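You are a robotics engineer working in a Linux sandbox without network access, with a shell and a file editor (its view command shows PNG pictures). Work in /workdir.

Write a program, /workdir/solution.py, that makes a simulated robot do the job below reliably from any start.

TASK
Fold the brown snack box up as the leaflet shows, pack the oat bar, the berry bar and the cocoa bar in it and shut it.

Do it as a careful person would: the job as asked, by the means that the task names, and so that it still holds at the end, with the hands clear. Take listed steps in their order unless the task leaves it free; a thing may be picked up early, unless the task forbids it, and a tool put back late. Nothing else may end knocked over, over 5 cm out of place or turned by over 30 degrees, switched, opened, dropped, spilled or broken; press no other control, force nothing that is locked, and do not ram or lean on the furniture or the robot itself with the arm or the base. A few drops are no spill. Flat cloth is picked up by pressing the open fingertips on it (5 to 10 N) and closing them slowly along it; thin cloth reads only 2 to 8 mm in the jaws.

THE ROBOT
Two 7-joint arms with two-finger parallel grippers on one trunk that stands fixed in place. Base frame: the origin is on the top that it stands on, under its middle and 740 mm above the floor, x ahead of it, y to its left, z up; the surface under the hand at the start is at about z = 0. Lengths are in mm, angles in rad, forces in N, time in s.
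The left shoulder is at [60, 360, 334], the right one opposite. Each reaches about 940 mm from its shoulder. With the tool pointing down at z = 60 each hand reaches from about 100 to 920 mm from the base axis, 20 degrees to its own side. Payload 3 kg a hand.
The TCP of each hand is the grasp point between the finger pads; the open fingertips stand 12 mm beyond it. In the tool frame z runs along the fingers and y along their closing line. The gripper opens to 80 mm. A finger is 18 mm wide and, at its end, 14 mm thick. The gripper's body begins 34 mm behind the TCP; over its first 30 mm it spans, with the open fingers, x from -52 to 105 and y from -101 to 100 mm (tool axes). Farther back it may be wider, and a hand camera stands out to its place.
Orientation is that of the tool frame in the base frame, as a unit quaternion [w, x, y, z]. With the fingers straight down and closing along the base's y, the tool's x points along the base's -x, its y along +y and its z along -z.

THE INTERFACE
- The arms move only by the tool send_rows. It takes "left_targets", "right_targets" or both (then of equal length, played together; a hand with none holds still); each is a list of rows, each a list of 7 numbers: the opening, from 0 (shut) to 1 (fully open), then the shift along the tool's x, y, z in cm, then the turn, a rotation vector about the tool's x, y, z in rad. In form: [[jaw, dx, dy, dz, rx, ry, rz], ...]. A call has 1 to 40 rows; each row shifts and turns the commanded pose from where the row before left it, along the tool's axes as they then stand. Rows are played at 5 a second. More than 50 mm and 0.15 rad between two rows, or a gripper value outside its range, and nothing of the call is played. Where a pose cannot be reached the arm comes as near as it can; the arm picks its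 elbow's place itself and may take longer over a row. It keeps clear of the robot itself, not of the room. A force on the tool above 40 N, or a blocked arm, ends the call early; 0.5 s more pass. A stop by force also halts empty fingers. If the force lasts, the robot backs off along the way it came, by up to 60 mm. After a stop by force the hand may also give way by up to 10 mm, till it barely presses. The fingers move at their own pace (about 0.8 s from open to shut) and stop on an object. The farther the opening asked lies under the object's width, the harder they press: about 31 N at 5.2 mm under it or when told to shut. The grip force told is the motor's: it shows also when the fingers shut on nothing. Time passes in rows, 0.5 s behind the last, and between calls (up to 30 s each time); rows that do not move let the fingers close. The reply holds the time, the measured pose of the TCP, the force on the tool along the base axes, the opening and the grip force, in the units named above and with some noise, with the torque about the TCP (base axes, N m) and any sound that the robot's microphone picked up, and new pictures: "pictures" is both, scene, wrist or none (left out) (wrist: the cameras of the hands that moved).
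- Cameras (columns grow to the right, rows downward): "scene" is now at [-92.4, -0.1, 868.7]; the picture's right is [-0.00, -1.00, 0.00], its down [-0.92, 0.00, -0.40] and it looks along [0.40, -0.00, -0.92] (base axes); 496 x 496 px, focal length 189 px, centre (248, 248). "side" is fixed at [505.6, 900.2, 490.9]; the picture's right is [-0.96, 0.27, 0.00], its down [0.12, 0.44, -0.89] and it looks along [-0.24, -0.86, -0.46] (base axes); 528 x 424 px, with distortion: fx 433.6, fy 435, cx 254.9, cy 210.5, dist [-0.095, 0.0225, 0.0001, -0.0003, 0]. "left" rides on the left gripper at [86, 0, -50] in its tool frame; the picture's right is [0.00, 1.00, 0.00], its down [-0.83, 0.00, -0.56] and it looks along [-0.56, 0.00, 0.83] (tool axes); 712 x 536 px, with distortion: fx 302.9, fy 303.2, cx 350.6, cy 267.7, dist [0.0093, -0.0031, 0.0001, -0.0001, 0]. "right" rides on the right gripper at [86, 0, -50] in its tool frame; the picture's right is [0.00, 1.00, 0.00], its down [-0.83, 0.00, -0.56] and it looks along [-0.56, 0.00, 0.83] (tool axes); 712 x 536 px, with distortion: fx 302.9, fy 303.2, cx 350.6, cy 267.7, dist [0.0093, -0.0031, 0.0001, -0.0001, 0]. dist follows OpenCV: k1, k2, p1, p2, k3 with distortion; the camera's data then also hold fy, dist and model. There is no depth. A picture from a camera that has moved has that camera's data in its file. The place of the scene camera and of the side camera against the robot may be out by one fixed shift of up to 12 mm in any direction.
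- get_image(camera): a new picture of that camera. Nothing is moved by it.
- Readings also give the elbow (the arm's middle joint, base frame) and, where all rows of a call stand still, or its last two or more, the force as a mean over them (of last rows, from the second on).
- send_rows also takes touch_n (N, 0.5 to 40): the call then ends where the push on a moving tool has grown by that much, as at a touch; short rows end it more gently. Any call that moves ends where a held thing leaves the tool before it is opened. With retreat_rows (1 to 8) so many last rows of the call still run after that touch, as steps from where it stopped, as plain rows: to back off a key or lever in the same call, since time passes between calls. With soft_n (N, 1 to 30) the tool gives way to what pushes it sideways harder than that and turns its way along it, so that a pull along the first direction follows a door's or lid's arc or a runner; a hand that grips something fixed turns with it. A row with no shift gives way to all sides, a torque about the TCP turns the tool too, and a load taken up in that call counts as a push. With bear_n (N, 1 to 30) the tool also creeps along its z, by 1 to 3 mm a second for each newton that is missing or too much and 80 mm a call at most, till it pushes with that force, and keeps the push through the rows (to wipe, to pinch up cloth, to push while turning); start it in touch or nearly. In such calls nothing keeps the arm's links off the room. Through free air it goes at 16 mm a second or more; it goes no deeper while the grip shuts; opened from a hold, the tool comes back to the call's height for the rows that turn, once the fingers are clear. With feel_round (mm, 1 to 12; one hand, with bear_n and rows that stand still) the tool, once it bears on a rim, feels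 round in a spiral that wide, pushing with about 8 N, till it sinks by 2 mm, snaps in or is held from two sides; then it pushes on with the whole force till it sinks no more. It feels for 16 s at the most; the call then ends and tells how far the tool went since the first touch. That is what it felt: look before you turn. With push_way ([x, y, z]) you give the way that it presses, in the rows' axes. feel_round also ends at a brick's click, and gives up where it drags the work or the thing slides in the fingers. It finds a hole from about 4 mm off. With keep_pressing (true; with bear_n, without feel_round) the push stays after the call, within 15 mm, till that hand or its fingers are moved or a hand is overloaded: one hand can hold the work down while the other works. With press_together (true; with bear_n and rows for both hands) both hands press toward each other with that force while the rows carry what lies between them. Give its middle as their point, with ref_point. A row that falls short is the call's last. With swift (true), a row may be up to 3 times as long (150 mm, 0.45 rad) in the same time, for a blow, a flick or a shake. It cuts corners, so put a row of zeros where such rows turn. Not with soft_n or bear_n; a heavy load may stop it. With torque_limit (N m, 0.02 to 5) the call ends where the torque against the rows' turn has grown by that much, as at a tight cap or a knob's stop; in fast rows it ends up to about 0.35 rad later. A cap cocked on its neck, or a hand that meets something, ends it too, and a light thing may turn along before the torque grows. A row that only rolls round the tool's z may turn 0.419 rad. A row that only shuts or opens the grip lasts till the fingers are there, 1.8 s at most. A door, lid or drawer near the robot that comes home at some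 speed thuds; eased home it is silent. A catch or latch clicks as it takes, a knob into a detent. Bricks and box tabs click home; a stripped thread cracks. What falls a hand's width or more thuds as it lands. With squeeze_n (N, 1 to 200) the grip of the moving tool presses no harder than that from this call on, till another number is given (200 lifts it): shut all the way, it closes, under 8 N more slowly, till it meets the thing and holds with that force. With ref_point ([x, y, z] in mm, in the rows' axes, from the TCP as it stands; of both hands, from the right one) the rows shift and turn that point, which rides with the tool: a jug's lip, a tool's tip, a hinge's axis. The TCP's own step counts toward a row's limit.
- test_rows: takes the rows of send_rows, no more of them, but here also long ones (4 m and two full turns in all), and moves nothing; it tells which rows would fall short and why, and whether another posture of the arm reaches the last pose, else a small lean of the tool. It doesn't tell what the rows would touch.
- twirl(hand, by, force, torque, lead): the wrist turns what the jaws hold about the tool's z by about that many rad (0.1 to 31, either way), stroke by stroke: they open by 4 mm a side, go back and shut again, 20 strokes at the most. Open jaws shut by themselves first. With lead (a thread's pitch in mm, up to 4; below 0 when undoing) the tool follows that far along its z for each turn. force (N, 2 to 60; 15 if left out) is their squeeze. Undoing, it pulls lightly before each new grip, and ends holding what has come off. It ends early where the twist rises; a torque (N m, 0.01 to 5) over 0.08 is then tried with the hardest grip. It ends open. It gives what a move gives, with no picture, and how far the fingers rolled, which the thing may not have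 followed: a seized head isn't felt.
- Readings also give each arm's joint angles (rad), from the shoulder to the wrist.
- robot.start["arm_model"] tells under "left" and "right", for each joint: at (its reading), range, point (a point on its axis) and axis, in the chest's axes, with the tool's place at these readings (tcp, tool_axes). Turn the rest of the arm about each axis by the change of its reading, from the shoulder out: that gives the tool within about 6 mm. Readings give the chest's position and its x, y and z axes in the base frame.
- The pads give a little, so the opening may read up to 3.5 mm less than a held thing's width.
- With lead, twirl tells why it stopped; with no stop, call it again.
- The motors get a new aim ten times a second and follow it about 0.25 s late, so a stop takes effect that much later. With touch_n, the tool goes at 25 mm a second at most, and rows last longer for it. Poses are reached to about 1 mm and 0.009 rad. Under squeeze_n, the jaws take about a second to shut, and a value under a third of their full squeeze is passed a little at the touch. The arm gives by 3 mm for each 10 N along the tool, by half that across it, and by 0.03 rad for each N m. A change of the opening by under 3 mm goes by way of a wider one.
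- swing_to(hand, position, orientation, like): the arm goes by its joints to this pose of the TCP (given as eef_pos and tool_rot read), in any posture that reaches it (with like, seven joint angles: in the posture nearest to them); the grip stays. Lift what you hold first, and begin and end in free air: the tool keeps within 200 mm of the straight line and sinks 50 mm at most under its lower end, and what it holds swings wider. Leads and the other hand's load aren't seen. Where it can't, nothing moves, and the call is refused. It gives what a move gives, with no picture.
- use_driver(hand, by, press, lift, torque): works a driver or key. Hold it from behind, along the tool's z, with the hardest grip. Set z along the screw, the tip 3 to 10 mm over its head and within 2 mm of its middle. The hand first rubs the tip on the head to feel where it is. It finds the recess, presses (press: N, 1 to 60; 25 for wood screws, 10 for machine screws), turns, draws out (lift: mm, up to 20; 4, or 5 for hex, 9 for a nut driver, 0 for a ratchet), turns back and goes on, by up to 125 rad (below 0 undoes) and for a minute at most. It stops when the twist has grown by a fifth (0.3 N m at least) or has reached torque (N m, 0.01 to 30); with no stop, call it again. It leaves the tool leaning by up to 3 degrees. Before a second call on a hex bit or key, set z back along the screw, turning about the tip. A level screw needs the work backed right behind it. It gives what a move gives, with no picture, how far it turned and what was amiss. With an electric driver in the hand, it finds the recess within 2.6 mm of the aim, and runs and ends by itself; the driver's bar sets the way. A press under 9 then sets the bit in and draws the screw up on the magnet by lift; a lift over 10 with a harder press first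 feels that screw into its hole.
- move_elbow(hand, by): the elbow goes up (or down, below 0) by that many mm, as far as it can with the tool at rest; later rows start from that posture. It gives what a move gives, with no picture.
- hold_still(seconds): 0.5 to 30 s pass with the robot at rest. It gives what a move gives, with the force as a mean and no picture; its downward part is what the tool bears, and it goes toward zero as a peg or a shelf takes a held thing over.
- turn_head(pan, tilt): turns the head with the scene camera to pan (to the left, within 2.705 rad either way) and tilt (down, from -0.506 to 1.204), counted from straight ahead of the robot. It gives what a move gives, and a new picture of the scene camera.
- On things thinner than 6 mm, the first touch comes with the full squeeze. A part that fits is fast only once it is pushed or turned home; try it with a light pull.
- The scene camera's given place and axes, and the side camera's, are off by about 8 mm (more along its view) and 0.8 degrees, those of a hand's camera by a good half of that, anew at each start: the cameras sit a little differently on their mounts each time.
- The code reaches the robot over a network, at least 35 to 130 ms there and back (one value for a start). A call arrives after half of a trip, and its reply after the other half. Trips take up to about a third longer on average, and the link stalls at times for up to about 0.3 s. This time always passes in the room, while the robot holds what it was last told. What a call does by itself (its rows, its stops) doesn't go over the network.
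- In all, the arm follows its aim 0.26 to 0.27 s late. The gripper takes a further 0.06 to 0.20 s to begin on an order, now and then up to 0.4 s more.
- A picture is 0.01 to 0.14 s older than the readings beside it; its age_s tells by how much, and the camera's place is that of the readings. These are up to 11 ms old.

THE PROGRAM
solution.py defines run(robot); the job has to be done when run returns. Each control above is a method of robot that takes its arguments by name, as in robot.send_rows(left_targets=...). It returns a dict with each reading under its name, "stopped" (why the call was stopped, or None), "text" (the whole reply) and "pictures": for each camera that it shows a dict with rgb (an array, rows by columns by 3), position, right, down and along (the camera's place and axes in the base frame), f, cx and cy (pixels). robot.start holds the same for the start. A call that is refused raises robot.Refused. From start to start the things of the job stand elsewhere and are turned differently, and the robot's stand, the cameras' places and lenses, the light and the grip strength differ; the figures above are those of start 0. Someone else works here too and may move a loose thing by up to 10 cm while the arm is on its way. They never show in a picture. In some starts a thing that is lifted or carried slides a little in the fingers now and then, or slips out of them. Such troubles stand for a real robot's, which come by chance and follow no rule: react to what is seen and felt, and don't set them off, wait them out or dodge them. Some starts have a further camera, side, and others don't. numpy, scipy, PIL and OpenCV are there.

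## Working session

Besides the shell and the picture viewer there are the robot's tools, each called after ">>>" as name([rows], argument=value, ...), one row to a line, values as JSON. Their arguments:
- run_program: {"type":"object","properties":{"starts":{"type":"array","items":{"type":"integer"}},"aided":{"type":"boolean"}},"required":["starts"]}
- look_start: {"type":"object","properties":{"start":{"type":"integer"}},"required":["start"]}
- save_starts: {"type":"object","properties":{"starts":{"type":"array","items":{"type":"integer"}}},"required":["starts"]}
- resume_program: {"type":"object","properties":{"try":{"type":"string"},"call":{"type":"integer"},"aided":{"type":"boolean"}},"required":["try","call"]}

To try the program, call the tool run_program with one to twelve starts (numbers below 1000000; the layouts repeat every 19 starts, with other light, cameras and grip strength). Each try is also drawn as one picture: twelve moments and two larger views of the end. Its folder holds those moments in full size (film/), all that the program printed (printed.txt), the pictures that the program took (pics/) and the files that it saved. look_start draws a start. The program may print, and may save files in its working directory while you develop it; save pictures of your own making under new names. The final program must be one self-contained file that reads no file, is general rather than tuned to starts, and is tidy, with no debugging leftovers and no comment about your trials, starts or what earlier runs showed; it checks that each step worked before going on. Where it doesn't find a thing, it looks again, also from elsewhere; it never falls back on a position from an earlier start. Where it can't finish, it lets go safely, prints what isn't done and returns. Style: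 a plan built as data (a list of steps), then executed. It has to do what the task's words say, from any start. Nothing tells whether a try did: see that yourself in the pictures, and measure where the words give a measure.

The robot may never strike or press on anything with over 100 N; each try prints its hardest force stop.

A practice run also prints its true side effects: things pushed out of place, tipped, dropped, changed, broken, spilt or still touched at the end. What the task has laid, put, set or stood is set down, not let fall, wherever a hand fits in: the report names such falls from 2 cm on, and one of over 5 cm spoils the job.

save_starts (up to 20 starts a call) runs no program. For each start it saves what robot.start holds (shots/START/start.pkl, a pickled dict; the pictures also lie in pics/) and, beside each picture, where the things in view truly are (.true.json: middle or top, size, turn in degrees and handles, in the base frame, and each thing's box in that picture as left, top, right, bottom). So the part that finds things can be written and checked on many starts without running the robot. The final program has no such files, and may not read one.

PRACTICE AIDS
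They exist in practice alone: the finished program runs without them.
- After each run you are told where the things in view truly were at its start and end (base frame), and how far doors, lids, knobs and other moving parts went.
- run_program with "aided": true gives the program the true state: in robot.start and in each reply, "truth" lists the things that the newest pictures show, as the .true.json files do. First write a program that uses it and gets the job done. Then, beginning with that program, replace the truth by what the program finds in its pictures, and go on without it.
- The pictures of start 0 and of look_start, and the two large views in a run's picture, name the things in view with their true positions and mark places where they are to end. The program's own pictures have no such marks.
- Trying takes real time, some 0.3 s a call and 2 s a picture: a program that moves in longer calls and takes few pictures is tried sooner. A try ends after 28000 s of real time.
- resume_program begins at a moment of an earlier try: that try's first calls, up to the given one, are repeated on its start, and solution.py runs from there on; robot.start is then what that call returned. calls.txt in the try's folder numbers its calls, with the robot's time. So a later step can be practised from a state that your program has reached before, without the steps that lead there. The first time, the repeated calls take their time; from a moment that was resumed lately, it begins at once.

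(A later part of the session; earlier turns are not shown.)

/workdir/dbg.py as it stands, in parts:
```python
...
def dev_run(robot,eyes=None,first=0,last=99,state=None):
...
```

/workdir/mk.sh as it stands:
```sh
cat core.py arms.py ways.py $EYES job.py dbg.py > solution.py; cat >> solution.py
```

```bash
cd /workdir && sed -n 331,620p job.py; cat dbg.py; cat lg.sh
```

```text
    def catch(self, hand, lifter, push):
        """Rubs a panel's edge up off the table; the first pass only loosens the crease."""
        arms, length, met, loose = self.arms, lifter.edge.length, None, False
        for _ in range(6):
            arms.move(hand, lifter.pose(length + 6, 12), lifter.pose(length + 4, 5))
            arms.move(hand, still=7, bear_n=3)
            arms.move(hand, still=8, bear_n=push, push=lifter.inward)
            met = met or lifter.place(*arms.pose(hand))[0]
            rise = np.linspace(0, 0.55 * length, 8) if loose else np.linspace(0, 12 + length / 4, 7)
            outs = np.sqrt(length ** 2 - (rise + loose * length / 8) ** 2)
            p, R = arms.aim[hand]
            arms.move(hand, *[(p + lifter.inward * (outs[0] - out) + Z * z, R) for out, z in zip(outs[1:], rise[1:])],
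                      bear_n=push, push=lifter.inward)
            held = -arms.force(hand) @ lifter.inward > 2
            if held and loose:
                return met
            loose = loose or held
            arms.move(hand, lifter.pose(length + 8, lifter.place(*arms.pose(hand))[1] + 4))
        raise Trouble('the edge slips off the finger')

    def fold_over(self, hand, name, detail, top, seconds):
        """Bends a panel well past where it is to stay, since it springs back."""
        arms, edge, angle = self.arms, EDGES[name], self.box.angles[name]
        lifter, length = Lifter(self.box, edge, *detail), edge.length
        if angle > 35:
            arms.move(hand, lifter.pose(length + 6, length * sin(min(angle, 50)) - 12))
        else:
            met = self.catch(hand, lifter, 17)
            if angle < 5:
                lifter.edge = edge._replace(crease=edge.crease + np.clip(met + 2 - length, -4, 4))
        path = [lifter.folding(a) for a in (58, 65, 75, *np.linspace(90, top, 2 + int(top - 90) // 12))]
        arms.move(hand, *path, step=8)
        arms.wait(seconds)
        arms.move(hand, *path[::-1], lifter.pose(length * cos(50) + 5, length - 8), step=10)
        arms.move(hand, lifter.pose(length * cos(50) + 10, length + 45))

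    def fold_side(self, name):
        hand, detail = self.hold_for(*side_ways(self.box, name))
        self.fold_over(hand, name, detail, 142, 10)

    def fold_ear(self, name):
        start = self.box.angles[name] - 20
        hand, detail = self.hold_for(*ear_ways(self.box, name, start, 160), force=14)
        path = [peg(self.box, name, a, *detail) for a in np.linspace(start, 160, 13)]
        self.arms.move(hand, peg(self.box, name, start, *detail, 70), path[0], step=25)
        self.arms.move(hand, *path[1:], step=7)
        self.arms.wait(1)
        self.arms.move(hand, *path[:4:-2])
        self.arms.rise(hand)

    def raise_front(self):
        """Bends the front wall up and its upper creases over."""
        arms = self.arms
        hand, detail = self.hold_for(*front_ways(self.box), ignore=('box',))
        lifter, length = Lifter(self.box, EDGES['front'], *detail), EDGES['front'].length
        self.catch(hand, lifter, 12)
        arms.move(hand, *[lifter.pose(length * cos(a), length * sin(a) - 14) for a in (55, 68, 80, 88)], step=10)
        over = [lifter.pose(*inner_wall(80, top, top / 5, 35)) for top in (30, 42, 54, 66, 78)]
        arms.move(hand, *over, step=8)
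        arms.wait(2)
        arms.move(hand, *over[3:0:-1], lifter.pose(10, 85), lifter.pose(35, 85), lifter.pose(45, 115), step=15)

    def roll_over(self):
        """One finger rolls the inner wall in, the other backs the front wall; sliding down both, they set the tabs."""
        arms, chain = self.arms, ('front', 'top', 'inner')
        hand, (u, azimuth) = self.hold_for(*fork_ways(self.box), force=18, panels=chain)

        def go(*points, **options):
            arms.move(hand, *[fork(self.box, u, azimuth, *point) for point in points], **{'step': 8, **options})

        def behind(front, top, inner, off=0):
            out, z = inner_wall(front, top, inner, 36)
            return out + 14.3 + off, out + 54.3 + off, z

        front, top, inner = (self.box.angles[name] for name in chain)
        if front + top + inner > 240:
            go((-30, 15, 75), (-30, 15, 12), step=20)
        else:
            go(behind(front, top, inner, 12), step=40)
            go(behind(front, top, inner), behind((front + 83) / 2, top + 3, inner + 1),
               behind(83, min(top + 12, 66), min(inner + 4, 12)), behind(84, 72, 13), behind(85, 80, 15))
            go((-25, 33, 52), step=40, still=1)
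            go((-24, 33, 39), *[(-23, outer, 38) for outer in (26, 19, 12, 5)], still=1)
            go((-26, 2, 28), (-30, 2, 18), (-30, 2, 11))
        for inside in (-23, -16, -9):
            go((inside, 2, 11), still=2, may_stop=True)
        go((-3, -3, 11), step=40, still=4, squeeze_n=24, may_stop=True)
        if arms.width(hand) < 12:
            for jaw, rows in ((0.0, 14), (0.2, 10)):
                arms.grip(hand, jaw, squeeze_n=6, may_stop=True)
                arms.move(hand, still=rows, bear_n=24, may_stop=True)
        arms.grip(hand, 0.4, squeeze_n=200, may_stop=True)

    def raise_back(self):
        """Tips the tray over its back crease, while the lid lies on the table."""
        arms, way = self.arms, self.reach_box(tipping_ways(self.box), within=8)
        hand, path = way.hand, [tipping(self.box, *way.detail, a) for a in np.linspace(0, 90, 16)]
        arms.move(hand, path[0])
        arms.grip(hand, 0.0)
        arms.move(hand, *path[1:])
        arms.wait(10)
        arms.move(hand, *path[-2:0:-1])
        arms.move(hand, path[0], touch_n=6, may_stop=True)
        arms.grip(hand, 0.5)

    def fold_on_lid(self, name, top, seconds):
        arms, standing = self.arms, self.box
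        worker, holder = self.plan_pair(*lid_part_ways(standing, name), ignore=('box',), then=lid_pressed(standing))
        other = arms.begin(holder)
        self.confirm(other, within=10)
        arms.move(other, *holder.way.poses[1:-1], step=20)
        self.hold(other, holder.way.poses[-1])
        self.room.box = lid_pressed(self.box)
        try:
            hand = arms.begin(worker)
            self.confirm(*OTHER, within=15)
            self.fold_over(hand, name, worker.way.detail, top, seconds)
            arms.park(hand)
            arms.release(other)
            arms.move(other, *holder.way.poses[-2::-1], step=20)
        finally:
            self.room.box = self.box.folded({part: standing.angles[part] for part in ('floor', 'back', 'lid')})

    # ---- packing and shutting

    def misplaced(self, name):
        corners = self.box.local(footprint(self.places[name]))
        return np.abs(corners[:, 0]).max() > 76 or not -92 < corners[:, 1].min() < corners[:, 1].max() < IN_TRAY[name][1] + 27

    def pack(self, name):
        arms, (first, last) = self.arms, IN_TRAY[name]
        self.locate_bar(name)
        if self.misplaced(name):
            goals = [(Place(*self.box.at(0, first, CARD), self.box.yaw), 0)]
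            behind_lid = self.box.local(vec(*self.places[name][:3]))[1] < -90
            lift = self.box.outline()[:, 2].max() + 15 if behind_lid else 65
            self.room.things.pop(name)
            picks = arms.options(bar_ways([(self.places[name], 0)], (0,), OTHER, lift), BAR_IGNORES)
            hand = self.move_bar(name, picks, goals, lift)
            if not hand:
                self.park_bar(name)
                raise Trouble(f'the {name} bar is hard to reach')
            if last != first:
                R = arms.aim[hand][1]
                arms.grip(hand, 0.0)
                arms.move(hand, *[(self.box.at(0, first + 44, z), R) for z in (85, 45)])
                arms.move(hand, (self.box.at(0, first + 44, 24), R), touch_n=4)
                arms.move(hand, (self.box.at(0, last + 32, 24), R), step=5)
                arms.move(hand, *[(self.box.at(0, last + 38, z), R) for z in (24, 85)])
        views = self.view([self.box.at(0, 0, 20)])
        self.room.box = self.eyes.fit_box(views, self.box) or self.box
        place = self.eyes.find_thing(views, name) if views else None
        if place is not None:
            self.note(name, place)
        if place is None or self.misplaced(name):
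            raise Trouble(f'the {name} bar does not lie in its place in the box')

    def shut(self):
        """The right hand swings the lid over, the left one stops the box and tucks the flap in."""
        arms, path = self.arms, lid_path(self.box)
        pusher_way, tucker_way = self.begin_pair(*shutting_ways(self.box))
        u = tucker_way.detail

        def push(*path, step):
            arms.move('right', *[pusher(self.box, *pusher_way.detail, *at) for at in path], step=step)

        arms.move('left', tucker(self.box, u, 125, 45, 30), tucker(self.box, u, 93.5, 40, 30), step=20)
        push(path[1], step=40)
        push(*path[2:], step=12)
        arms.move('left', tucker(self.box, u, 140, 45, 30), tucker(self.box, u, 140, 125))
        push([149], [155], step=6)
        standing, self.room.box = self.box, self.box.folded({'back': 90, 'lid': 62})
        try:
            self.confirm(*OTHER, panels=('lid', 'flap'), within=20)
        finally:
            self.room.box = self.box.folded({part: standing.angles[part] for part in SHUT})
        flap = self.box.angles['flap']
        push([156], step=3)
        arms.move('left', on_flap(self.box, u, 156, flap, 25, 50), on_flap(self.box, u, 156, flap, 10))
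        arms.move('left', *[on_flap(self.box, u, 156, a) for a in np.linspace(flap, 104, 7)], step=5)
        for total in (159, 162, 165, 168):
            push([total], step=3)
            arms.move('left', on_flap(self.box, u, total, 105), step=5)
        push([171], step=3)
        arms.shift('left', self.box.R @ vec(0, 15, 6), step=8)
        push([175], [180], step=3)
        arms.rise('left', 120)
        arms.wait(2)
        arms.shift('right', self.box.R @ vec(0, -30, 110))

    # ---- carrying the plan out

    def let_go(self):
        arms = self.arms
        if self.room.carrier:
            if arms.width(self.room.carrier) > 12:
                arms.shift(self.room.carrier, Z * (15 - arms.aim[self.room.carrier][0][2]), touch_n=3, may_stop=True)
            self.set_down(self.room.carrier)
        for hand in sorted(OTHER, key=lambda hand: hand in arms.engaged):
            if arms.jaw[hand] == 0 and arms.width(hand) > 1:
                arms.grip(hand, 0.5, may_stop=True)
            arms.rise(hand)

    def holds(self, step):
        """Whether the creases stand within the step's ranges, and its tabs have been heard to click."""
        if self.arms.clicks < 2 * bool(step.latched):
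            self.inspect((*step.result, *step.latched))
            return False
        expected = {name: (low + high) / 2 for name, (low, high) in step.result.items()}
        self.inspect(tuple(expected), {**expected, **step.latched})
        return all(low <= self.box.angles[name] <= high for name, (low, high) in step.result.items())

    def carry_out(self, step):
        """Tries a step till it has worked; returns why not if it does not."""
        self.room.barred.clear()
        for _ in range(ATTEMPTS):
            reason = None
            try:
                if step.station:
                    self.bring(self.box.moved(step.station[:2], step.station[2]))
                step.action(self, *step.arguments)
            except (Trouble, self.arms.robot.Refused) as trouble:
                reason = str(trouble)
            try:
                self.let_go()
                if step.result:
                    reason = None if self.holds(step) else reason or 'the card does not stay folded'
                elif reason and step.station:
                    self.inspect()
            except (Trouble, self.arms.robot.Refused) as trouble:
                reason = str(trouble)
            if not reason:
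                return None
        return reason

    def withdraw(self):
        for hand in OTHER:
            self.arms.park(hand)


# words, action and its arguments, where the box lies for it (x, y, yaw), the range for each crease afterwards,
# the creases that the two tabs then hold
Step = namedtuple('Step', 'words action arguments station result latched', defaults=((), None, None, {}))
SHUT = {'back': (80, 98), 'lid': (85, 100)}

PLAN = [
    Step('find the box and the leaflet', Job.find_things),
    Step('set the leaflet aside', Job.set_leaflet_aside),
    Step('calibrate the cameras', Job.calibrate),
    *[Step(f'take the {name} bar out of the way', Job.clear_bar, (name,)) for name in IN_TRAY],
    Step('fold the first side wall up', Job.fold_side, ('side+',), (212, -40, -12), {'side+': (72, 96)}),
    Step('fold the second side wall up', Job.fold_side, ('side-',), (212, -30, -90), {'side-': (72, 96)}),
    *[Step('fold an ear in', Job.fold_ear, (name,), station, {name: (74, 118)})
      for name, station in (('front ear-', (212, -30, -90)), ('front ear+', (212, -30, -90)),
                            ('back ear+', (255, -40, 0)), ('back ear-', (255, -40, 0)))],
    Step('fold the front wall up', Job.raise_front, (), (285, -60, 0), {'front': (26, 75), 'top': (8, 65), 'inner': (-12, 32)}),
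    Step('roll the front wall over till its tabs click', Job.roll_over, (), (285, -60, 0),
         {'front': (78, 100)}, {'top': 87, 'inner': 92}),
    Step('fold the back wall up', Job.raise_back, (), (292, 20, 0), {'back': (18, 52)}),
    Step('fold the flap', Job.fold_on_lid, ('flap', 108, 2), (285, 238, 0), {'flap': (42, 80)}),
    Step('fold the first wing', Job.fold_on_lid, ('wing+', 160, 10), (225, 190, 0), {'wing+': (85, 105)}),
    Step('fold the second wing', Job.fold_on_lid, ('wing-', 160, 10), (300, 232, 0), {'wing-': (85, 105)}),
    *[Step(f'pack the {name} bar', Job.pack, (name,), (316, 33, 0)) for name in IN_TRAY],
    Step('shut the lid', Job.shut, (), (316, 33, 0), SHUT)]

TIDYING = [
    Step("move the box out of the leaflet's place", Job.make_way_for_leaflet),
    Step('put the leaflet back', Job.put_leaflet_back),
    Step('take the hands away', Job.withdraw)]


def run(robot):
    job = Job(robot)
    for steps in (PLAN, TIDYING):
        for k, step in enumerate(steps):
            reason = job.carry_out(step)
            if reason:
                print(f'Could not {step.words}: {reason}. Not done:', '; '.join(later.words for later in steps[k:]))
                break

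import time,pickle,os,functools
np.set_printoptions(suppress=True,precision=1,linewidth=200)
NAMES={'left side':'side+','right side':'side-','left front ear':'front ear+','right front ear':'front ear-','left back ear':'back ear+','right back ear':'back ear-','front wall':'front','wall top':'top','inner wall':'inner','back wall':'back','lid':'lid','lid flap':'flap','left lid wing':'wing+','right lid wing':'wing-'}
LOG=open('log.txt','w'); REC=open('looks.pkl','wb'); T0=time.time(); STATE={'n':0,'clock':0,'step':'','truth':None}
def log(*a): print(f"{STATE['n']:4d} {STATE['clock']:6.1f}",*a,file=LOG,flush=True)
def short(b): return f"({b.xy[0]:.1f},{b.xy[1]:.1f},{b.yaw:.1f}) "+' '.join(f"{n.replace('front ear','fe').replace('back ear','be')}={a:.0f}" for n,a in b.angles.items() if abs(a)>1.5)
class Truth:
    def __init__(s): s.box=Box(); s.easel=None; s.bars={}; s.things={}; s.seen=set()
    def note(s,truth):
        piv=[]; box=s.box=s.box.folded({}); tilt=0; s.seen=set()
        for t in truth or []:
            n=t['name'].replace('brown snack box','').strip(); s.seen.add(NAMES.get(n,n))
            if n=='leaflet': s.easel=(np.array(t['centre'][:2]),t['yaw']+90)
            if n=='': box.yaw=(t['yaw']+360)%360-180; tilt=t['tilt']; box.angles['floor']=tilt; box.xy=np.array(t['centre'][:2])+91.5*(1-cos(tilt))*box.R[:2,1]; piv.append((vec(0,0,0),t['centre']))
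            if n in NAMES: box.angles[NAMES[n]]=t['now']
            if n.endswith(' bar'): s.bars[n[:-4]]=(Place(*t['centre'][:2],max(0,t['foot_top_z'][0]),t['yaw']),t['tilt'])
            if n=='battery pack' and t['centre'][0]<600: s.things[n]=(rot(Z,t['yaw']),vec(*t['centre']),vec(*t['size'])/2); s.bars['battery']=(Place(*t['centre'][:2],0,t['yaw']+90),0)
        if piv and tilt<1:
            T=Box(angles=box.angles).placements()
            for t in truth:
                n=NAMES.get(t['name'].replace('brown snack box','').strip())
                if n in ('side+','side-','front','back','lid','flap','top','inner') and (n in ('side+','side-','front','back') or abs(t['pivot'][2])<3):
                    R,o=T[n]; piv.append((o+R@vec(*PANELS[n][1],1.5),t['pivot']))
            if len(piv)>3:
                a=np.array([p[0][:2] for p in piv]); b=np.array([p[1][:2] for p in piv]); za=(a-a.mean(0))@[1,1j]; zb=(b-b.mean(0))@[1,1j]
                yaw=np.degrees(np.angle((zb*za.conj()).sum()))
                if abs(yaw-box.yaw)<0.7: box.yaw=yaw; box.xy=b.mean(0)-rot(Z,yaw)[:2,:2]@a.mean(0)
TRUTH=Truth()
def plain(x):
    if isinstance(x,Box): return {'xy':x.xy,'yaw':x.yaw,'angles':dict(x.angles)}
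    if isinstance(x,Place): return tuple(x)
    return x
class Loud:
    def __init__(s,r): s.r=r; s.start=r.start; s.Refused=r.Refused; s.job=None; s.shots=0; TRUTH.note(r.start.get('truth'))
    def __getattr__(s,n):
        def f(**k):
            STATE['n']+=1
            try: r=getattr(s.r,n)(**k)
            except s.r.Refused as e: STATE['n']-=1; log('  REFUSED',n,str(e)[:200]); raise
            STATE['clock']=r.get('clock',STATE['clock'])
            if n=='get_image':
                TRUTH.note(r.get('truth')); p=dict(r['pictures'][k['camera']]); p['rgb']=cv2.imencode('.png',p['rgb'])[1]; s.shots+=1
                r['pictures'][k['camera']]['id']=s.shots
                pickle.dump(('shot',s.shots,k['camera'],p,{a:b for a,b in {**s.job.arms.reply,**r}.items() if a not in('pictures','text','arm_model')}),REC); REC.flush()
                return r
            h=k.get('hand') or ('left' if 'left_targets' in k else 'right' if 'right_targets' in k else None)
            extra=[l[:220] for l in r['text'].split('\n') if l.strip() and not l.startswith(('left_','right_','left joints','right joints','clock','chest','head','stops so far','hardest')) and 'changed by as much' not in l]
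            if h:
                b=s.job.box; log('    ',n[:5],h[0],b.local(vec(*r[h+'_eef_pos'])),'F',vec(*r[h+'_contact_force'])@b.R,'w',r[h+'_width'],*[f'{a}={v}' for a,v in k.items() if a in('bear_n','touch_n','squeeze_n')],*extra)
                q={x:vec(*r[x+'_joint angles'])[None] for x in OTHER}; P,g=s.job.room.gaps(h,q[h],r[h+'_width']/80,False); g['apart']=arms_apart(P,spheres(OTHER[h],q[OTHER[h]],r[OTHER[h]+'_width']/80)[0])
                g={a:round(v[0]) for a,v in g.items() if v[0]<6 and a in('joints','mast','itself','wall','easel','apart') and not(a=='easel' and 'leaf' in STATE['step'])}
                if g or 'leant' in r['text']: log('     TIGHT',g,q[h][0].round(2).tolist())
            if n=='swing_to' and np.abs(np.array(r[h+'_joint angles'])-k['like']).max()>0.15: log('     swing off',(np.array(r[h+'_joint angles'])-k['like']).round(2).tolist())
            return r
        return f
def why(room,t):
    g=room.gaps(t.way.hand,t.Q,t.way.jaw,False)[1]; g['box']=g['box'][:2]
    if isinstance(t.way.detail,Box): return t.way.hand[0]+f' at {room.box.local(t.way.poses[1][0])} to '+short(t.way.detail)
    return t.way.hand[0]+str(np.round(np.hstack([np.ravel(d) for d in (t.way.detail if isinstance(t.way.detail,tuple) else [t.way.detail or 0])])).astype(int).tolist()).replace(' ','')+''.join(f' {k[:2]}{v.min():.0f}' for k,v in g.items() if v.min()<22)
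class TrueEyes:
    def __init__(s,arms): s.arms=arms
    def take(s,*cams):
        out=[]
        for c in cams:
            r=s.arms.robot.get_image(camera=c); out.append({'id':r['pictures'][c].get('id'),'camera':c,'seen':set(TRUTH.seen)})
        return out
    def has(s,views,n): return any(n in v['seen'] for v in views)
    def find_leaflet(s,views): return TRUTH.easel if s.has(views,'leaflet') else None
    def fit_box(s,views,box,panels=(),expected=None): return TRUTH.box.folded({}) if views else None
    find_box=fit_box
    def calibrate(s,views,box): return True
    def find_bar(s,views,name): return TRUTH.bars[name][0] if s.has(views,name+' bar') or name=='battery' else None
    def find_wall(s,views): return TRUTH.things['battery pack'][1][1]-962
    def bare(s,views,P): w=TRUTH.things['battery pack'][1][1]-975; return block_gap(P,0,TRUTH.things.values())>5 and w+25<P[:,1].min() and P[:,1].max()<w+1285
def recorded(E):
    for name in ('find_leaflet','fit_box','find_box','calibrate','find_thing','find_table'):
        def wrapped(s,views,*a,_f=getattr(E,name),_n=name):
            t=time.time(); s.debug=None; out=_f(s,views,*a); _n={'find_thing':'find_bar','find_table':'find_wall'}.get(_n,_n); ids=[v['id'] if isinstance(v,dict) else v.picture.get('id') for v in views]
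            pickle.dump(('call',_n,ids,[plain(x) for x in a],plain(out),{'box':plain(TRUTH.box),'easel':TRUTH.easel,'bars':{n:(tuple(p),t) for n,(p,t) in TRUTH.bars.items()}},STATE['step'],STATE['n']),REC); REC.flush()
            T=TRUTH.box; e=''
            if isinstance(out,Box): e=f"err {T.local(np.r_[out.xy,0])[:2]} {out.yaw-T.yaw:.1f} "+' '.join(f'{n}{out.angles[n]-T.angles[n]:+.0f}' for n in PANELS if abs(out.angles[n]-T.angles[n])>5)
            elif _n=='find_bar' and out and a[0] in TRUTH.bars: p=TRUTH.bars[a[0]][0]; e=f"err {(vec(*out[:3])-p[:3])@rot(Z,p.yaw)} {wrap(out.yaw-p.yaw,180):.1f}"
            elif _n=='find_leaflet' and out and TRUTH.easel: e=f"err {out[0]-TRUTH.easel[0]} {out[1]-TRUTH.easel[1]:.1f}"
            elif out is None: e='true '+short(T) if 'box' in _n else ''
            log('  ',_n,ids,a[0] if _n=='find_bar' else '',short(out) if isinstance(out,Box) else np.array(out) if isinstance(out,Place) else out,e,np.round(s.debug[:2]) if 'box' in _n and s.debug else '',f'{time.time()-t:.1f}s')
            if _n=='calibrate': pickle.dump(s.mounts,open('mounts.pkl','wb')); log('     ',s.mounts)
            return out
        setattr(E,name,wrapped)
    return E
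def watch():
    begin,carry_out=Arms.begin,Job.carry_out
    def b(s,t): log('   begin',round(t.room),why(s.room,t)); return begin(s,t)
    Arms.begin=b
    init=Trouble.__init__
    def ti(s,m): log('!! TROUBLE',m); print(f"   ! {STATE['n']} {STATE['step']}: {m[:110]}"); init(s,m)
    Trouble.__init__=ti
    def c(s,step):
        k=(PLAN+TIDYING).index(step); STATE['step']=f"{k} {step.action.__name__}{''.join(' '+str(a) for a in step.arguments[:1])}"
        pickle.dump({'box':plain(s.box),'true':plain(TRUTH.box),'easel':s.room.easel,'home':s.leaflet_home,'wall':s.room.wall,'things':TRUTH.things,'bars':{n:tuple(p) for n,p in s.places.items()},'offsets':(s.eyes.mounts,s.eyes.slack,s.eyes.table,s.eyes.table_end),'clicks':s.arms.clicks,'n':STATE['n'],'clock':STATE['clock']},open(f'state{k}.pkl','wb'))
        log('== STEP',STATE['step'],f'real {time.time()-T0:.0f} cpu {time.process_time():.0f}'); return carry_out(s,step)
    Job.carry_out=c
def dev_run(robot,eyes=None,first=0,last=99,state=None):
    global Eyes
    Eyes=recorded(eyes or TrueEyes); watch(); loud=Loud(robot); job=loud.job=Job(loud)
    if state:
        s=pickle.load(open(state,'rb')); job.room.box=Box(**s['box']); TRUTH.box=Box(**s['true']); job.room.easel=s['easel']; job.leaflet_home=s['home']; STATE['n']=s['n']; job.room.wall=s['wall']; TRUTH.things=s['things']
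        for n,p in s['bars'].items(): job.note(n,Place(*p))
        e=job.eyes; e.mounts,e.slack,e.table,e.table_end=s['offsets']; e.offsets=dict(e.mounts); job.arms.clicks=s['clicks']
    for k,step in enumerate(PLAN+TIDYING):
        if first<=k<=last:
            reason=job.carry_out(step)
            if reason: print('FAILED',k,step.words,reason); break
    log('== END'); print('end',STATE['n'],round(STATE['clock']),'s; real',round(time.time()-T0),'cpu',round(time.process_time()),short(job.box))
    return job
def trace(*words):
    mv=Arms.move
    def move(s,hand,*p,**k):
        r=mv(s,hand,*p,**k)
        if any(w in STATE['step'] for w in words) and p and hand not in s.engaged and (s.engaged or 'shut' in STATE['step']): s.robot.get_image(camera=hand); log('        ',short(TRUTH.box))
        return r
    Arms.move=move
# lg.sh RUN FROMSTEP NLINES [SKIP]
awk "/STEP $2 /{f=1} f" runs/$1/log.txt | grep -v "swing off\|fit_box\|begin\|swing " | sed -E 's/stopped in row/STOP/; s/\(the readings.*//; s/the force on the tool//; s/side\+=[0-9]+ side-=[0-9]+ //; s/be\+=[0-9]+ be-=[0-9]+ //; s/ +/ /g; s/send_ //' | cut -c1-150 | tail -n +${4:-1} | head -$3
```

```bash
cd /workdir && EYES=eyes.py sh mk.sh <<E
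def run(robot): dev_run(robot, Eyes)
E
python -c "import solution" && rm -f log.txt looks.pkl
```

```text
(no output)
```

>>> run_program(starts=[60,62], aided=true)

```text
start 60: the program ran to its end; ended at 1569 s after 784 calls; force stops 0; side effects: none; picture: runs/101_start60/film.png
truly, at the start (base frame, mm): brown snack box middle [163.0, 128.0, 2.0], turned 167.0 degrees; oat bar middle [401.0, 259.0, 10.0], turned -98.0 degrees; brown snack box inside top [163.0, 126.0, 3.0], turned 167.0 degrees; berry bar middle [277.0, 475.0, 10.0], turned -148.0 degrees; cocoa bar middle [487.0, -386.0, 10.0], turned -80.0 degrees; leaflet middle [473.0, -60.0, 133.0], turned -96.0 degrees; battery pack middle [500.0, 370.0, 13.0], turned -168.0 degrees; charging chart middle [761.0, 50.0, 133.0], turned 90.0 degrees; brown snack box left side middle [270.0, 103.0, 2.0], turned to 0.0 degrees (shut 90.0, open 0.0); brown snack box left back ear middle [245.0, -8.0, 2.0], turned to 0.0 degrees (shut 90.0, open 0.0); brown snack box left front ear middle [296.0, 218.0, 2.0], turned to -0.0 degrees (shut 90.0, open 0.0); brown snack box left lid wing middle [210.0, -117.0, 2.0], turned to 0.0 degrees (shut 90.0, open 0.0)
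truly, at the end (base frame, mm): brown snack box middle [314.0, 32.0, 2.0], turned -180.0 degrees; oat bar middle [316.0, -30.0, 13.0], turned 180.0 degrees; brown snack box inside top [314.0, 30.0, 3.0], turned -180.0 degrees; berry bar middle [311.0, 7.0, 13.0], turned 0.0 degrees; cocoa bar middle [323.0, 48.0, 13.0], turned -2.0 degrees; brown snack box right back ear middle [254.0, -59.0, 25.0], turned to 84.2 degrees (shut 90.0, open 0.0); brown snack box left back ear middle [374.0, -59.0, 25.0], turned to 84.6 degrees (shut 90.0, open 0.0); brown snack box back wall middle [314.0, -83.0, 8.0], turned to 17.0 degrees (shut 90.0, open 0.0); brown snack box right side middle [227.0, 31.0, 25.0], turned to 89.3 degrees (shut 90.0, open 0.0); brown snack box left side middle [400.0, 32.0, 25.0], turned to 89.7 degrees (shut 90.0, open 0.0); brown snack box right lid wing middle [233.0, -188.0, 55.0], turned to 91.2 degrees (shut 90.0, open 0.0); brown snack box left lid wing middle [395.0, -187.0, 55.0], turned to 94.6 degrees (shut 90.0, open 0.0); leaflet middle [516.0, -56.0, 133.0], turned -90.0 degrees; brown snack box wall top middle [313.0, 120.0, 49.0], turned to 86.3 degrees (shut 90.0, open 0.0); brown snack box lid middle [314.0, -189.0, 36.0], turned to -3.0 degrees (shut 90.0, open 0.0); brown snack box inner wall middle [313.0, 116.0, 26.0], turned to 92.8 degrees (shut 90.0, open 0.0)
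truly, parts that move: brown snack box left side turns from 90 (shut) to 0 (open) degrees: 0 at the start, 0 to 139.4 on the way, 89.7 at the end; brown snack box left back ear turns from 90 (shut) to 0 (open) degrees: 0 at the start, -10.2 to 155.8 on the way, 84.6 at the end; brown snack box left front ear turns from 90 (shut) to 0 (open) degrees: -0 at the start, -10.2 to 158.8 on the way, 89.6 at the end; brown snack box left lid wing turns from 90 (shut) to 0 (open) degrees: 0 at the start, 0 to 159.5 on the way, 94.6 at the end; brown snack box lid turns from 90 (shut) to 0 (open) degrees: 0 at the start, -3.2 to 0.7 on the way, -3 at the end; brown snack box back wall turns from 90 (shut) to 0 (open) degrees: -0 at the start, -0.1 to 87.8 on the way, 17 at the end; brown snack box right lid wing turns from 90 (shut) to 0 (open) degrees: 0 at the start, 0 to 153 on the way, 91.2 at the end; brown snack box right back ear turns from 90 (shut) to 0 (open) degrees: 0 at the start, -40.3 to 155.7 on the way, 84.2 at the end
   ! 501 17 fold_on_lid wing-: the right arm was stopped: stopped (right hand): the held thing left the tool; the commanded pose is now the m
   ! 527 17 fold_on_lid wing-: the box is not where it was
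   ! 560 17 fold_on_lid wing-: the box is not where it was
   ! 654 19 pack berry: the berry bar is hard to reach
   ! 671 19 pack berry: the left arm was stopped: stopped (left hand): the held thing left the tool; the commanded pose is now the mea
   ! 713 20 pack cocoa: the cocoa bar is not in the fingers
   ! 758 21 shut: the box is not where it was
   ! 771 21 shut: there is no room for both hands
   ! 775 21 shut: there is no room for both hands
   ! 778 21 shut: there is no room for both hands
   ! 781 21 shut: there is no room for both hands
FAILED 21 shut the lid there is no room for both hands
end 784 1568 s; real 1535 cpu 401 (312.4,31.8,0.2) side+=87 side-=89 fe+=82 fe-=83 be+=102 be-=86 front=86 top=101 inner=85 back=17 lid=-3 flap=57 wing+=93 wing-=89

start 62: the program ran to its end; ended at 1334 s after 728 calls; force stops 2, the hardest at 40 N; side effects: none; picture: runs/101_start62/film.png
truly, at the start (base frame, mm): brown snack box middle [106.0, -195.0, 2.0], turned -174.0 degrees; oat bar middle [311.0, -134.0, 10.0], turned -123.0 degrees; brown snack box inside top [106.0, -197.0, 3.0], turned -174.0 degrees; berry bar middle [266.0, 200.0, 10.0], turned -150.0 degrees; cocoa bar middle [534.0, -467.0, 10.0], turned 150.0 degrees; leaflet middle [484.0, -136.0, 133.0], turned -88.0 degrees; battery pack middle [500.0, 170.0, 13.0], turned -168.0 degrees; charging chart middle [761.0, -150.0, 133.0], turned 90.0 degrees; brown snack box left lid wing middle [228.0, -413.0, 2.0], turned to 0.0 degrees (shut 90.0, open 0.0); brown snack box left front ear middle [204.0, -68.0, 2.0], turned to -0.0 degrees (shut 90.0, open 0.0)
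truly, at the end (base frame, mm): brown snack box middle [273.0, 37.0, 2.0], turned -179.0 degrees; oat bar middle [276.0, -29.0, 13.0], turned -179.0 degrees; brown snack box inside top [273.0, 36.0, 3.0], turned -179.0 degrees; berry bar middle [277.0, 12.0, 13.0], turned -179.0 degrees; cocoa bar middle [270.0, 71.0, 13.0], turned -179.0 degrees; leaflet middle [488.0, -136.0, 133.0], turned -88.0 degrees
truly, parts that move: brown snack box left lid wing turns from 90 (shut) to 0 (open) degrees: 0 at the start, 0 to 159.6 on the way, 93.3 at the end; brown snack box left front ear turns from 90 (shut) to 0 (open) degrees: -0 at the start, -12 to 154.1 on the way, 89.6 at the end; brown snack box left back ear turns from 90 (shut) to 0 (open) degrees: 0 at the start, -12 to 156.6 on the way, 89.4 at the end; brown snack box lid turns from 90 (shut) to 0 (open) degrees: 0 at the start, -1.9 to 93.3 on the way, 93.3 at the end; brown snack box back wall turns from 90 (shut) to 0 (open) degrees: -0 at the start, -0.1 to 90.5 on the way, 87.4 at the end; brown snack box left side turns from 90 (shut) to 0 (open) degrees: 0 at the start, 0 to 140.3 on the way, 89.3 at the end; brown snack box lid flap turns from 90 (shut) to 0 (open) degrees: 0 at the start, 0 to 107.4 on the way, 86.3 at the end; brown snack box front wall turns from 90 (shut) to 0 (open) degrees: -0 at the start, -0 to 90.6 on the way, 89.4 at the end
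   ! 40 2 calibrate: no free way for the left arm
   ! 192 7 fold_side side-: the left hand was stopped: stopped in row 3 (right hand): the force on the tool passed its limit at 40 N (the 
   ! 240 8 fold_ear front ear-: the left hand was stopped: stopped in row 18 (right hand): the force on the tool passed its limit at 40 N (the
   ! 689 22 make_way_for_leaflet: the box is not where it was
end 718 1333 s; real 1269 cpu 251 (274.2,36.5,1.5) side+=89 side-=88 fe+=81 fe-=82 be+=84 be-=85 front=86 top=77 inner=81 back=87 lid=87 flap=65 wing+=92 wing-=93
```

```bash
cd /workdir; grep -E "STEP|err|TROUBLE|None|calibrate|left':" runs/101_start60/log.txt | sed -E 's/side\+=[0-9]+ side-=[0-9]+ //; s/ +/ /g' | awk '{ if ($0 ~ /err/) { i=index($0,"err"); print $1,$3,$4,substr($0,i) } else print }' | cut -c1-170 | head -150
```

```text
 0 0.0 == STEP 0 find_things real 0 cpu 1
7 find_leaflet [1, err [4.4 2.5] -0.3 1.2s
7 fit_box [1, err [3.2 0.1] -0.1 [124. 124.] 0.4s
7 find_box [1, err [3.2 0.1] -0.1 [124. 124.] 2.3s
 7 6.6 == STEP 1 set_leaflet_aside real 13 cpu 6
7 find_leaflet [1, err [ 2.8 -1.2] -0.2 1.1s
11 find_leaflet [4, err [ 3.6 -1.4] -0.2 1.2s
23 find_leaflet [6, err [43.1 0.1] 5.9 0.9s
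 23 35.6 == STEP 2 calibrate real 41 cpu 10
23 fit_box [6, err [ 3.5 -1.4] -0.0 [124. 124.] 0.3s
23 find_box [6, err [ 3.5 -1.4] -0.0 [124. 124.] 2.4s
55 calibrate [9, err [-1.6 0.4] 0.0 1.4s
 55 100.1 {'left': array([ 1.4, -1.1, -6.9, -0.1, 0. , -0.4]), 'right': array([ 2. , 0.9, -8.6, 0.2, 0.3, 0.1]), 'scene': array([ -0.4, 5. , -11. , -0.7, 0.2, 0.5])}
55 find_leaflet [1, err [-41.1 -2.4] -6.2 1.1s
55 find_leaflet [19, err [-0.5 1.2] -0.2 0.9s
55 find_bar [19, err [1.3 1.2 0. ] -0.1 2.0s
 55 100.1 == STEP 3 clear_bar oat real 111 cpu 30
55 find_bar [19, err [-0.3 -0.7 0. ] -0.3 1.1s
55 find_bar [19, erry [275.7 475.4 0. 31.9] err [ 0.9 -1. 0. ] -0.1 0.9s
55 find_bar [19, err [ 4. -1. 0.] -1.0 1.3s
58 find_bar [22] err [-1.2 -0.5 0. ] -0.1 0.4s
72 find_bar [23, err [ 6. -0.3 0. ] 0.1 1.1s
72 == STEP erry real 148 cpu 41
72 find_bar [23, erry [275.5 475.6 0. 31.9] err [ 1. -1.3 0. ] -0.1 0.9s
 72 136.5 == STEP 5 clear_bar cocoa real 148 cpu 42
72 find_bar [23, err [ 1.7 -1.1 0. ] -0.9 1.4s
 72 136.5 == STEP 6 fold_side side+ real 150 cpu 44
75 fit_box [26] err [-0.7 -0.2] -0.2 [85. 85.] 0.2s
84 fit_box [27, err [-2.3 -0.7] 0.0 [219. 217.] 0.4s
92 fit_box [29, err [-1.4 -0.6] -0.1 [127. 127.] 0.3s
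117 fit_box [31, err [-0.5 -0.2] -0.2 [179. 178.] 0.7s
 117 245.3 == STEP 7 fold_side side- real 277 cpu 62
122 fit_box [33] err [-1. -1.] -0.1 [80. 79.] 0.2s
128 fit_box [34] err [-0.9 -1.4] 0.1 [87. 86.] 0.2s
133 fit_box [35, err [ 0.3 -1. ] -0.0 [235. 234.] 0.3s
157 fit_box [37, err [ 0.3 -0.9] -0.0 [184. 183.] 0.6s
 157 321.8 == STEP 8 fold_ear front ear- real 366 cpu 69
162 fit_box [39, err [-0.3 -0.6] -0.2 [243. 242.] 0.4s
178 fit_box [41, err [-0.2 -0.6] -0.1 front ear-+9 [182. 181.] 0.7s
 178 361.3 == STEP 9 fold_ear front ear+ real 413 cpu 76
184 fit_box [43, err [-0.6 -0.6] -0.2 front ear-+7 [150. 149.] 0.3s
201 fit_box [45, err [-0.3 -0.4] -0.1 front ear++8 front ear-+5 [135. 134.] 0.7s
 201 408.6 == STEP 10 fold_ear back ear+ real 464 cpu 83
206 fit_box [47] err [-0.4 0.3] -0.1 front ear++7 front ear-+5 [88. 84.] 0.2s
212 fit_box [48] err [-1.9 0.6] 0.2 side--7 front ear-+6 [95. 93.] 0.6s
220 fit_box [49, err [-1.5 0. ] -0.1 [134. 134.] 0.3s
236 fit_box [51, err [-1.4 0. ] -0.2 [252. 251.] 0.9s
 236 478.3 == STEP 11 fold_ear back ear- real 531 cpu 94
242 fit_box [53, err [-1.1 0.3] 0.1 [200. 199.] 0.4s
265 fit_box [55, err [-1.3 -0.1] 0.0 [215. 214.] 1.1s
 265 534.9 == STEP 12 raise_front real 577 cpu 103
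269 fit_box [57] err [-0.6 -0.1] 0.3 [78. 78.] 0.2s
275 fit_box [58] err [ 2.1 -0.7] -0.5 [82. 82.] 0.3s
280 fit_box [59, err [-0.3 -0.7] -0.3 [197. 197.] 0.4s
304 fit_box [61, err [-0.7 -0.2] -0.1 top-6 [207. 206.] 3.4s
309 fit_box [63, err [-0.8 -0. ] -0.1 top-6 [198. 198.] 0.5s
338 fit_box [65, err [-1. 0.3] 0.1 front-14 inner+22 [220. 219.] 4.2s
 338 660.5 == STEP 13 roll_over real 685 cpu 119
343 fit_box [67, err [-0.3 0.2] -0.2 top-12 inner+12 [176. 176.] 4.0s
371 fit_box [69, err [-1.1 -1. ] 0.2 top-8 inner-6 [158. 158.] 1.5s
 371 722.8 == STEP 14 raise_back real 735 cpu 127
374 fit_box [71] err [-1. -0.6] 0.4 top-8 inner-6 [87. 86.] 0.2s
380 fit_box [72] err [-2.8 -0.2] 0.6 top-8 inner-6 [86. 86.] 0.3s
382 fit_box [73] err [ 0.3 -0.8] -0.0 front ear--6 top-8 inner-6 [67. 67.] 0.2s
394 fit_box [74, err [-0.7 0.6] -0.1 front ear--7 top-6 inner-6 [225. 222.] 1.4s
 394 769.3 == STEP 15 fold_on_lid flap real 779 cpu 132
398 fit_box [76] err [-0.9 -0. ] 0.1 front ear--7 top-6 inner-8 [75. 75.] 0.3s
404 fit_box [77] err [ 0.1 -0.4] -0.1 front ear--7 top-6 inner-8 [78. 78.] 0.3s
407 fit_box [78] err [0.2 0.4] -0.3 front ear--7 top-6 inner-8 [65. 62.] 0.3s
416 fit_box [79, err [-0.3 1.1] -0.0 front ear--7 top-6 inner-8 [106. 105.] 0.3s
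436 fit_box [81, err [-0.3 -0.1] -0.1 front ear--8 top-6 inner-8 [139. 137.] 0.7s
 436 844.4 == STEP 16 fold_on_lid wing+ real 841 cpu 140
440 fit_box [83] err [-0.7 -0.8] -0.3 front ear--8 top-6 inner-8 [67. 65.] 0.3s
446 fit_box [84] err [ 0.1 -1.3] -0.5 front ear--8 top-6 inner-8 [67. 66.] 0.3s
449 fit_box [85] err [ 0.5 -1.6] -0.4 front ear--8 top-6 inner-8 [51. 49.] 0.3s
457 fit_box [86, err [-0.5 1.1] -0.0 front ear--8 top-6 inner-8 [81. 80.] 0.3s
482 fit_box [88, err [-1. -0.6] 0.2 front ear--8 top-6 inner-8 [253. 252.] 0.8s
 482 928.9 == STEP 17 fold_on_lid wing- real 913 cpu 149
486 fit_box [90] err [-1.1 -0.8] 0.2 front ear--8 top-6 inner-8 [69. 69.] 0.3s
492 fit_box [91] err [-0.5 -0.5] 0.1 front ear--8 front-5 top-6 inner-8 [77. 77.] 0.4s
494 fit_box [92] err [-0.4 -0.2] -0.1 front ear--8 front-5 top-6 inner-8 [86. 82.] 0.3s
 501 963.5 !! TROUBLE the right arm was stopped: stopped (right hand): the held thing left the tool; the commanded pose is now the measured one
 510 978.0 fit_box [93, 94] None true (261.1,224.5,7.0) floor=34 fe+=90 fe-=90 be+=85 be-=84 front=89 top=86 inner=93 back=34 lid=-2 flap=59 wing+=95 [201. 99.] 7.4s
 510 978.0 fit_box [93, 94] None true (261.1,224.5,7.0) floor=34 fe+=90 fe-=90 be+=85 be-=84 front=89 top=86 inner=93 back=34 lid=-2 flap=59 wing+=95 [240. 123.] 7.3s
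 510 978.0 find_box [93, 94] None true (261.1,224.5,7.0) floor=34 fe+=90 fe-=90 be+=85 be-=84 front=89 top=86 inner=93 back=34 lid=-2 flap=59 wing+=95 [240. 123.] 11.1s
 513 999.5 fit_box [95, 96] None true (261.1,224.5,7.0) floor=34 fe+=90 fe-=90 be+=85 be-=84 front=89 top=86 inner=93 back=34 flap=59 wing+=95 [146. 65.] 6.3s
 513 999.5 fit_box [95, 96] None true (261.1,224.5,7.0) floor=34 fe+=90 fe-=90 be+=85 be-=84 front=89 top=86 inner=93 back=34 flap=59 wing+=95 [146. 64.] 5.7s
 513 999.5 find_box [95, 96] None true (261.1,224.5,7.0) floor=34 fe+=90 fe-=90 be+=85 be-=84 front=89 top=86 inner=93 back=34 flap=59 wing+=95 [146. 64.] 8.9s
 516 1017.9 fit_box [97, 98] None true (261.1,224.5,7.0) floor=34 fe+=90 fe-=90 be+=85 be-=84 front=89 top=86 inner=93 back=34 flap=59 wing+=95 [218. 131.] 6.1s
 516 1017.9 fit_box [97, 98] None true (261.1,224.5,7.0) floor=34 fe+=90 fe-=90 be+=85 be-=84 front=89 top=86 inner=93 back=34 flap=59 wing+=95 [231. 132.] 6.9s
 516 1017.9 find_box [97, 98] None true (261.1,224.5,7.0) floor=34 fe+=90 fe-=90 be+=85 be-=84 front=89 top=86 inner=93 back=34 flap=59 wing+=95 [231. 132.] 10.6s
 520 1038.6 fit_box [99, 100, 101] None true (261.1,224.5,7.0) floor=34 fe+=90 fe-=90 be+=85 be-=84 front=89 top=86 inner=93 back=34 flap=59 wing+=95 [240. 140.] 7.8s
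 520 1038.6 find_box [99, 100, 101] None true (261.1,224.5,7.0) floor=34 fe+=90 fe-=90 be+=85 be-=84 front=89 top=86 inner=93 back=34 flap=59 wing+=95 [240. 140.] 13.3s
523 fit_box [102, err [ -1.8 -80.5] 0.2 floor-34 side--76 front ear--7 back ear+-85 back ear--32 front-5 top+17 inner-9 back-9 wing-+83 [242. 173.] 3.4s
523 find_box [102, err [ -1.8 -80.5] 0.2 floor-34 side--76 front ear--7 back ear+-85 back ear--32 front-5 top+17 inner-9 back-9 wing-+83 [242. 173.] 7.2s
 526 1069.1 fit_box [104] None true (226.4,198.1,13.0) floor=23 fe+=90 fe-=90 be+=85 be-=84 front=89 top=86 inner=93 back=34 flap=59 wing+=95 [101. 21.] 1.4s
 527 1069.1 fit_box [104, 105] None true (225.9,198.3,12.6) fe+=90 fe-=90 be+=85 be-=84 front=89 top=86 inner=93 back=36 flap=59 wing+=95 [102. 20.] 2.1s
 527 1069.1 !! TROUBLE the box is not where it was
 531 1077.2 fit_box [106, 107] None true (225.8,198.3,12.5) fe+=90 fe-=90 be+=85 be-=84 front=89 top=86 inner=93 back=36 flap=59 wing+=95 [153. 66.] 4.6s
 531 1077.2 fit_box [106, 107] None true (225.8,198.3,12.5) fe+=90 fe-=90 be+=85 be-=84 front=89 top=86 inner=93 back=36 flap=59 wing+=95 [167. 57.] 7.0s
 531 1077.2 find_box [106, 107] None true (225.8,198.3,12.5) fe+=90 fe-=90 be+=85 be-=84 front=89 top=86 inner=93 back=36 flap=59 wing+=95 [167. 57.] 10.6s
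 534 1094.2 fit_box [108, 109] None true (225.8,198.3,12.5) fe+=90 fe-=90 be+=85 be-=84 front=89 top=86 inner=93 back=36 flap=59 wing+=95 [165. 70.] 5.0s
 534 1094.2 fit_box [108, 109] None true (225.8,198.3,12.5) fe+=90 fe-=90 be+=85 be-=84 front=89 top=86 inner=93 back=36 flap=59 wing+=95 [175. 29.] 7.4s
 534 1094.2 find_box [108, 109] None true (225.8,198.3,12.5) fe+=90 fe-=90 be+=85 be-=84 front=89 top=86 inner=93 back=36 flap=59 wing+=95 [175. 29.] 10.9s
 537 1113.5 fit_box [110, 111] None true (225.8,198.3,12.5) fe+=90 fe-=90 be+=85 be-=84 front=89 top=86 inner=93 back=36 flap=59 wing+=95 [286. 132.] 5.7s
537 fit_box [110, err [ 3. -39.7] 0.8 front ear--91 back ear+-101 back ear--97 top+16 inner-9 back-7 lid+27 wing++14 wing-+30 [244. 182.] 5.3s
537 find_box [110, err [ 3. -39.7] 0.8 front ear--91 back ear+-101 back ear--97 top+16 inner-9 back-7 lid+27 wing++14 wing-+30 [244. 182.] 8.7s
 540 1134.1 fit_box [112] None true (225.8,198.4,12.5) fe+=90 fe-=90 be+=85 be-=84 front=89 top=86 inner=93 back=36 flap=59 wing+=95 [76. 51.] 1.3s
541 fit_box [112, err [ -0.7 -28.3] -0.4 side--7 front ear--90 back ear+-80 back ear--85 front-6 top+16 inner-9 back-10 lid+25 wing++10 wing-+26 [62. 52.] 1.5s
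547 fit_box [114] err [ 0.5 -17.2] -0.6 side--6 front ear--90 back ear+-79 back ear--85 front-6 top+16 inner-9 back-13 lid+23 wing++7 wing-+25 [66. 55.] 1.0s
549 fit_box [115] err [ -0.2 -17.3] -0.5 front ear--90 back ear+-79 back ear--85 front-5 top+16 inner-9 back-13 lid+23 wing-+25 [84. 72.] 1.1s
555 fit_box [116] err [ 0.2 -16.9] -0.4 front ear--90 back ear+-78 back ear--85 front-5 top+16 inner-9 back-13 lid+23 wing-+25 [85. 75.] 1.1s
 559 1164.0 fit_box [117] None true (308.0,222.1,-4.0) floor=2 fe+=90 fe-=90 be+=85 be-=84 front=89 top=86 inner=93 back=32 lid=-2 flap=53 wing+=95 [17. 12.] 0.3s
560 fit_box [117, err [-0.9 -0.5] -0.3 side--5 front ear--90 back ear+-78 back ear--37 front-6 top+16 inner-9 back-12 lid+23 wing-+22 [25. 21.] 0.9s
 560 1164.0 !! TROUBLE the box is not where it was
563 fit_box [119, err [-0.3 -0.5] -0.3 front ear--11 back ear--37 front-5 top+16 inner-9 back-12 lid+14 wing-+10 [209. 202.] 1.8s
566 fit_box [121] err [-0.5 -1. ] -0.4 front ear--10 back ear--37 top+16 inner-9 back-11 lid+14 wing-+10 [81. 79.] 0.3s
572 fit_box [122] err [-1.4 -0.8] -0.2 front ear--9 back ear--37 top+16 inner-9 back-11 lid+14 wing-+10 [82. 79.] 0.4s
576 fit_box [123] err [-0.2 -0. ] 0.2 front ear--9 back ear--36 top+16 inner-9 back-11 lid+10 wing-+12 [62. 58.] 0.3s
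585 fit_box [124, err [0.1 0.2] 0.2 floor-10 front ear--9 back ear--36 top+16 inner-9 back-10 [67. 66.] 0.4s
607 fit_box [126, err [-2.1 0.2] 0.0 front ear--9 back ear--36 top+16 inner-9 back-8 lid+11 [228. 223.] 0.9s
 607 1261.5 == STEP 18 pack oat real 1268 cpu 318
611 fit_box [128] err [-1.6 0.9] 0.0 front ear--9 back ear--36 top+16 inner-9 back-7 lid+11 [77. 68.] 0.3s
617 fit_box [129] err [0.4 0.9] -0.3 front ear--9 back ear--36 top+16 inner-9 back-6 lid+10 [68. 61.] 0.3s
621 find_bar [130, err [ 3.3 -0.4 0. ] -0.0 1.3s
624 find_bar [133] err [ 1.5 -1. 0. ] 0.1 0.3s
638 fit_box [134] err [-0.5 0.5] -0.2 front ear--6 top+16 inner-9 back-7 lid+8 [161. 160.] 0.9s
638 find_bar [134] err [-0.3 0.1 0. ] 0.2 0.5s
638 == STEP erry real 1311 cpu 327
642 find_bar [135, erry [275.8 475.5 0. 31.9] err [ 0.8 -1.1 0. ] -0.1 1.0s
645 find_bar [138] erry [275.6 474.7 0. 31.8] err [ 1.3 -0.4 0. ] -0.2 0.4s
654 !! TROUBLE erry bar is hard to reach
659 fit_box [139, err [-0.9 0.5] -0.1 front ear--6 top+16 inner-9 back-6 lid+6 [163. 161.] 0.5s
663 find_bar [141, erry [308.5 579.5 0. 0.2] err [ 3.5 -0.5 0. ] 0.2 1.2s
666 find_bar [144] erry [309.9 579.2 0. 0.2] err [ 2.1 -0.2 0. ] 0.2 0.4s
 671 1373.4 !! TROUBLE the left arm was stopped: stopped (left hand): the held thing left the tool; the commanded pose is now the measured one
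676 fit_box [145, err [-1.1 0.6] -0.1 front ear--6 back ear-+5 top+16 inner-9 back-5 lid+6 [163. 161.] 0.6s
680 find_bar [147, erry [308.7 580.3 0. 0.9] err [ 2.3 -0.4 0. ] -0.1 1.1s
683 find_bar [150] erry [308.5 580.1 0. 0.9] err [ 2.5 -0.1 0. ] -0.1 0.4s
703 fit_box [151] err [-0.7 0.3] -0.0 front ear+-5 front ear--6 back ear-+5 top+16 inner-9 back-6 lid+6 [170. 169.] 0.3s
703 find_bar [151] erry [310.4 8.3 3. 180.3] err [-0.6 0.3 0. ] 0.3 0.5s
 703 1420.7 == STEP 20 pack cocoa real 1393 cpu 348
707 find_bar [152, err [ 5. -1.1 0. ] -0.9 2.0s
710 find_bar [155] err [ 1.2 -0.9 0. ] -0.5 0.5s
 713 1440.2 !! TROUBLE the cocoa bar is not in the fingers
720 fit_box [156, err [-1.2 0.4] -0.1 front ear+-6 front ear--6 top+16 inner-9 lid+6 [139. 138.] 0.5s
724 find_bar [158, err [-0.4 -1.7 0. ] -0.2 1.8s
727 find_bar [161] err [-2. -1.6 0. ] -0.1 0.4s
742 fit_box [162] err [ -1.1 -23.4] -0.1 front ear+-5 front ear--5 back ear++29 back ear-+29 top+16 inner-9 [170. 136.] 1.7s
742 find_bar [162] err [ 0.1 -0.1 0. ] -0.8 0.6s
```

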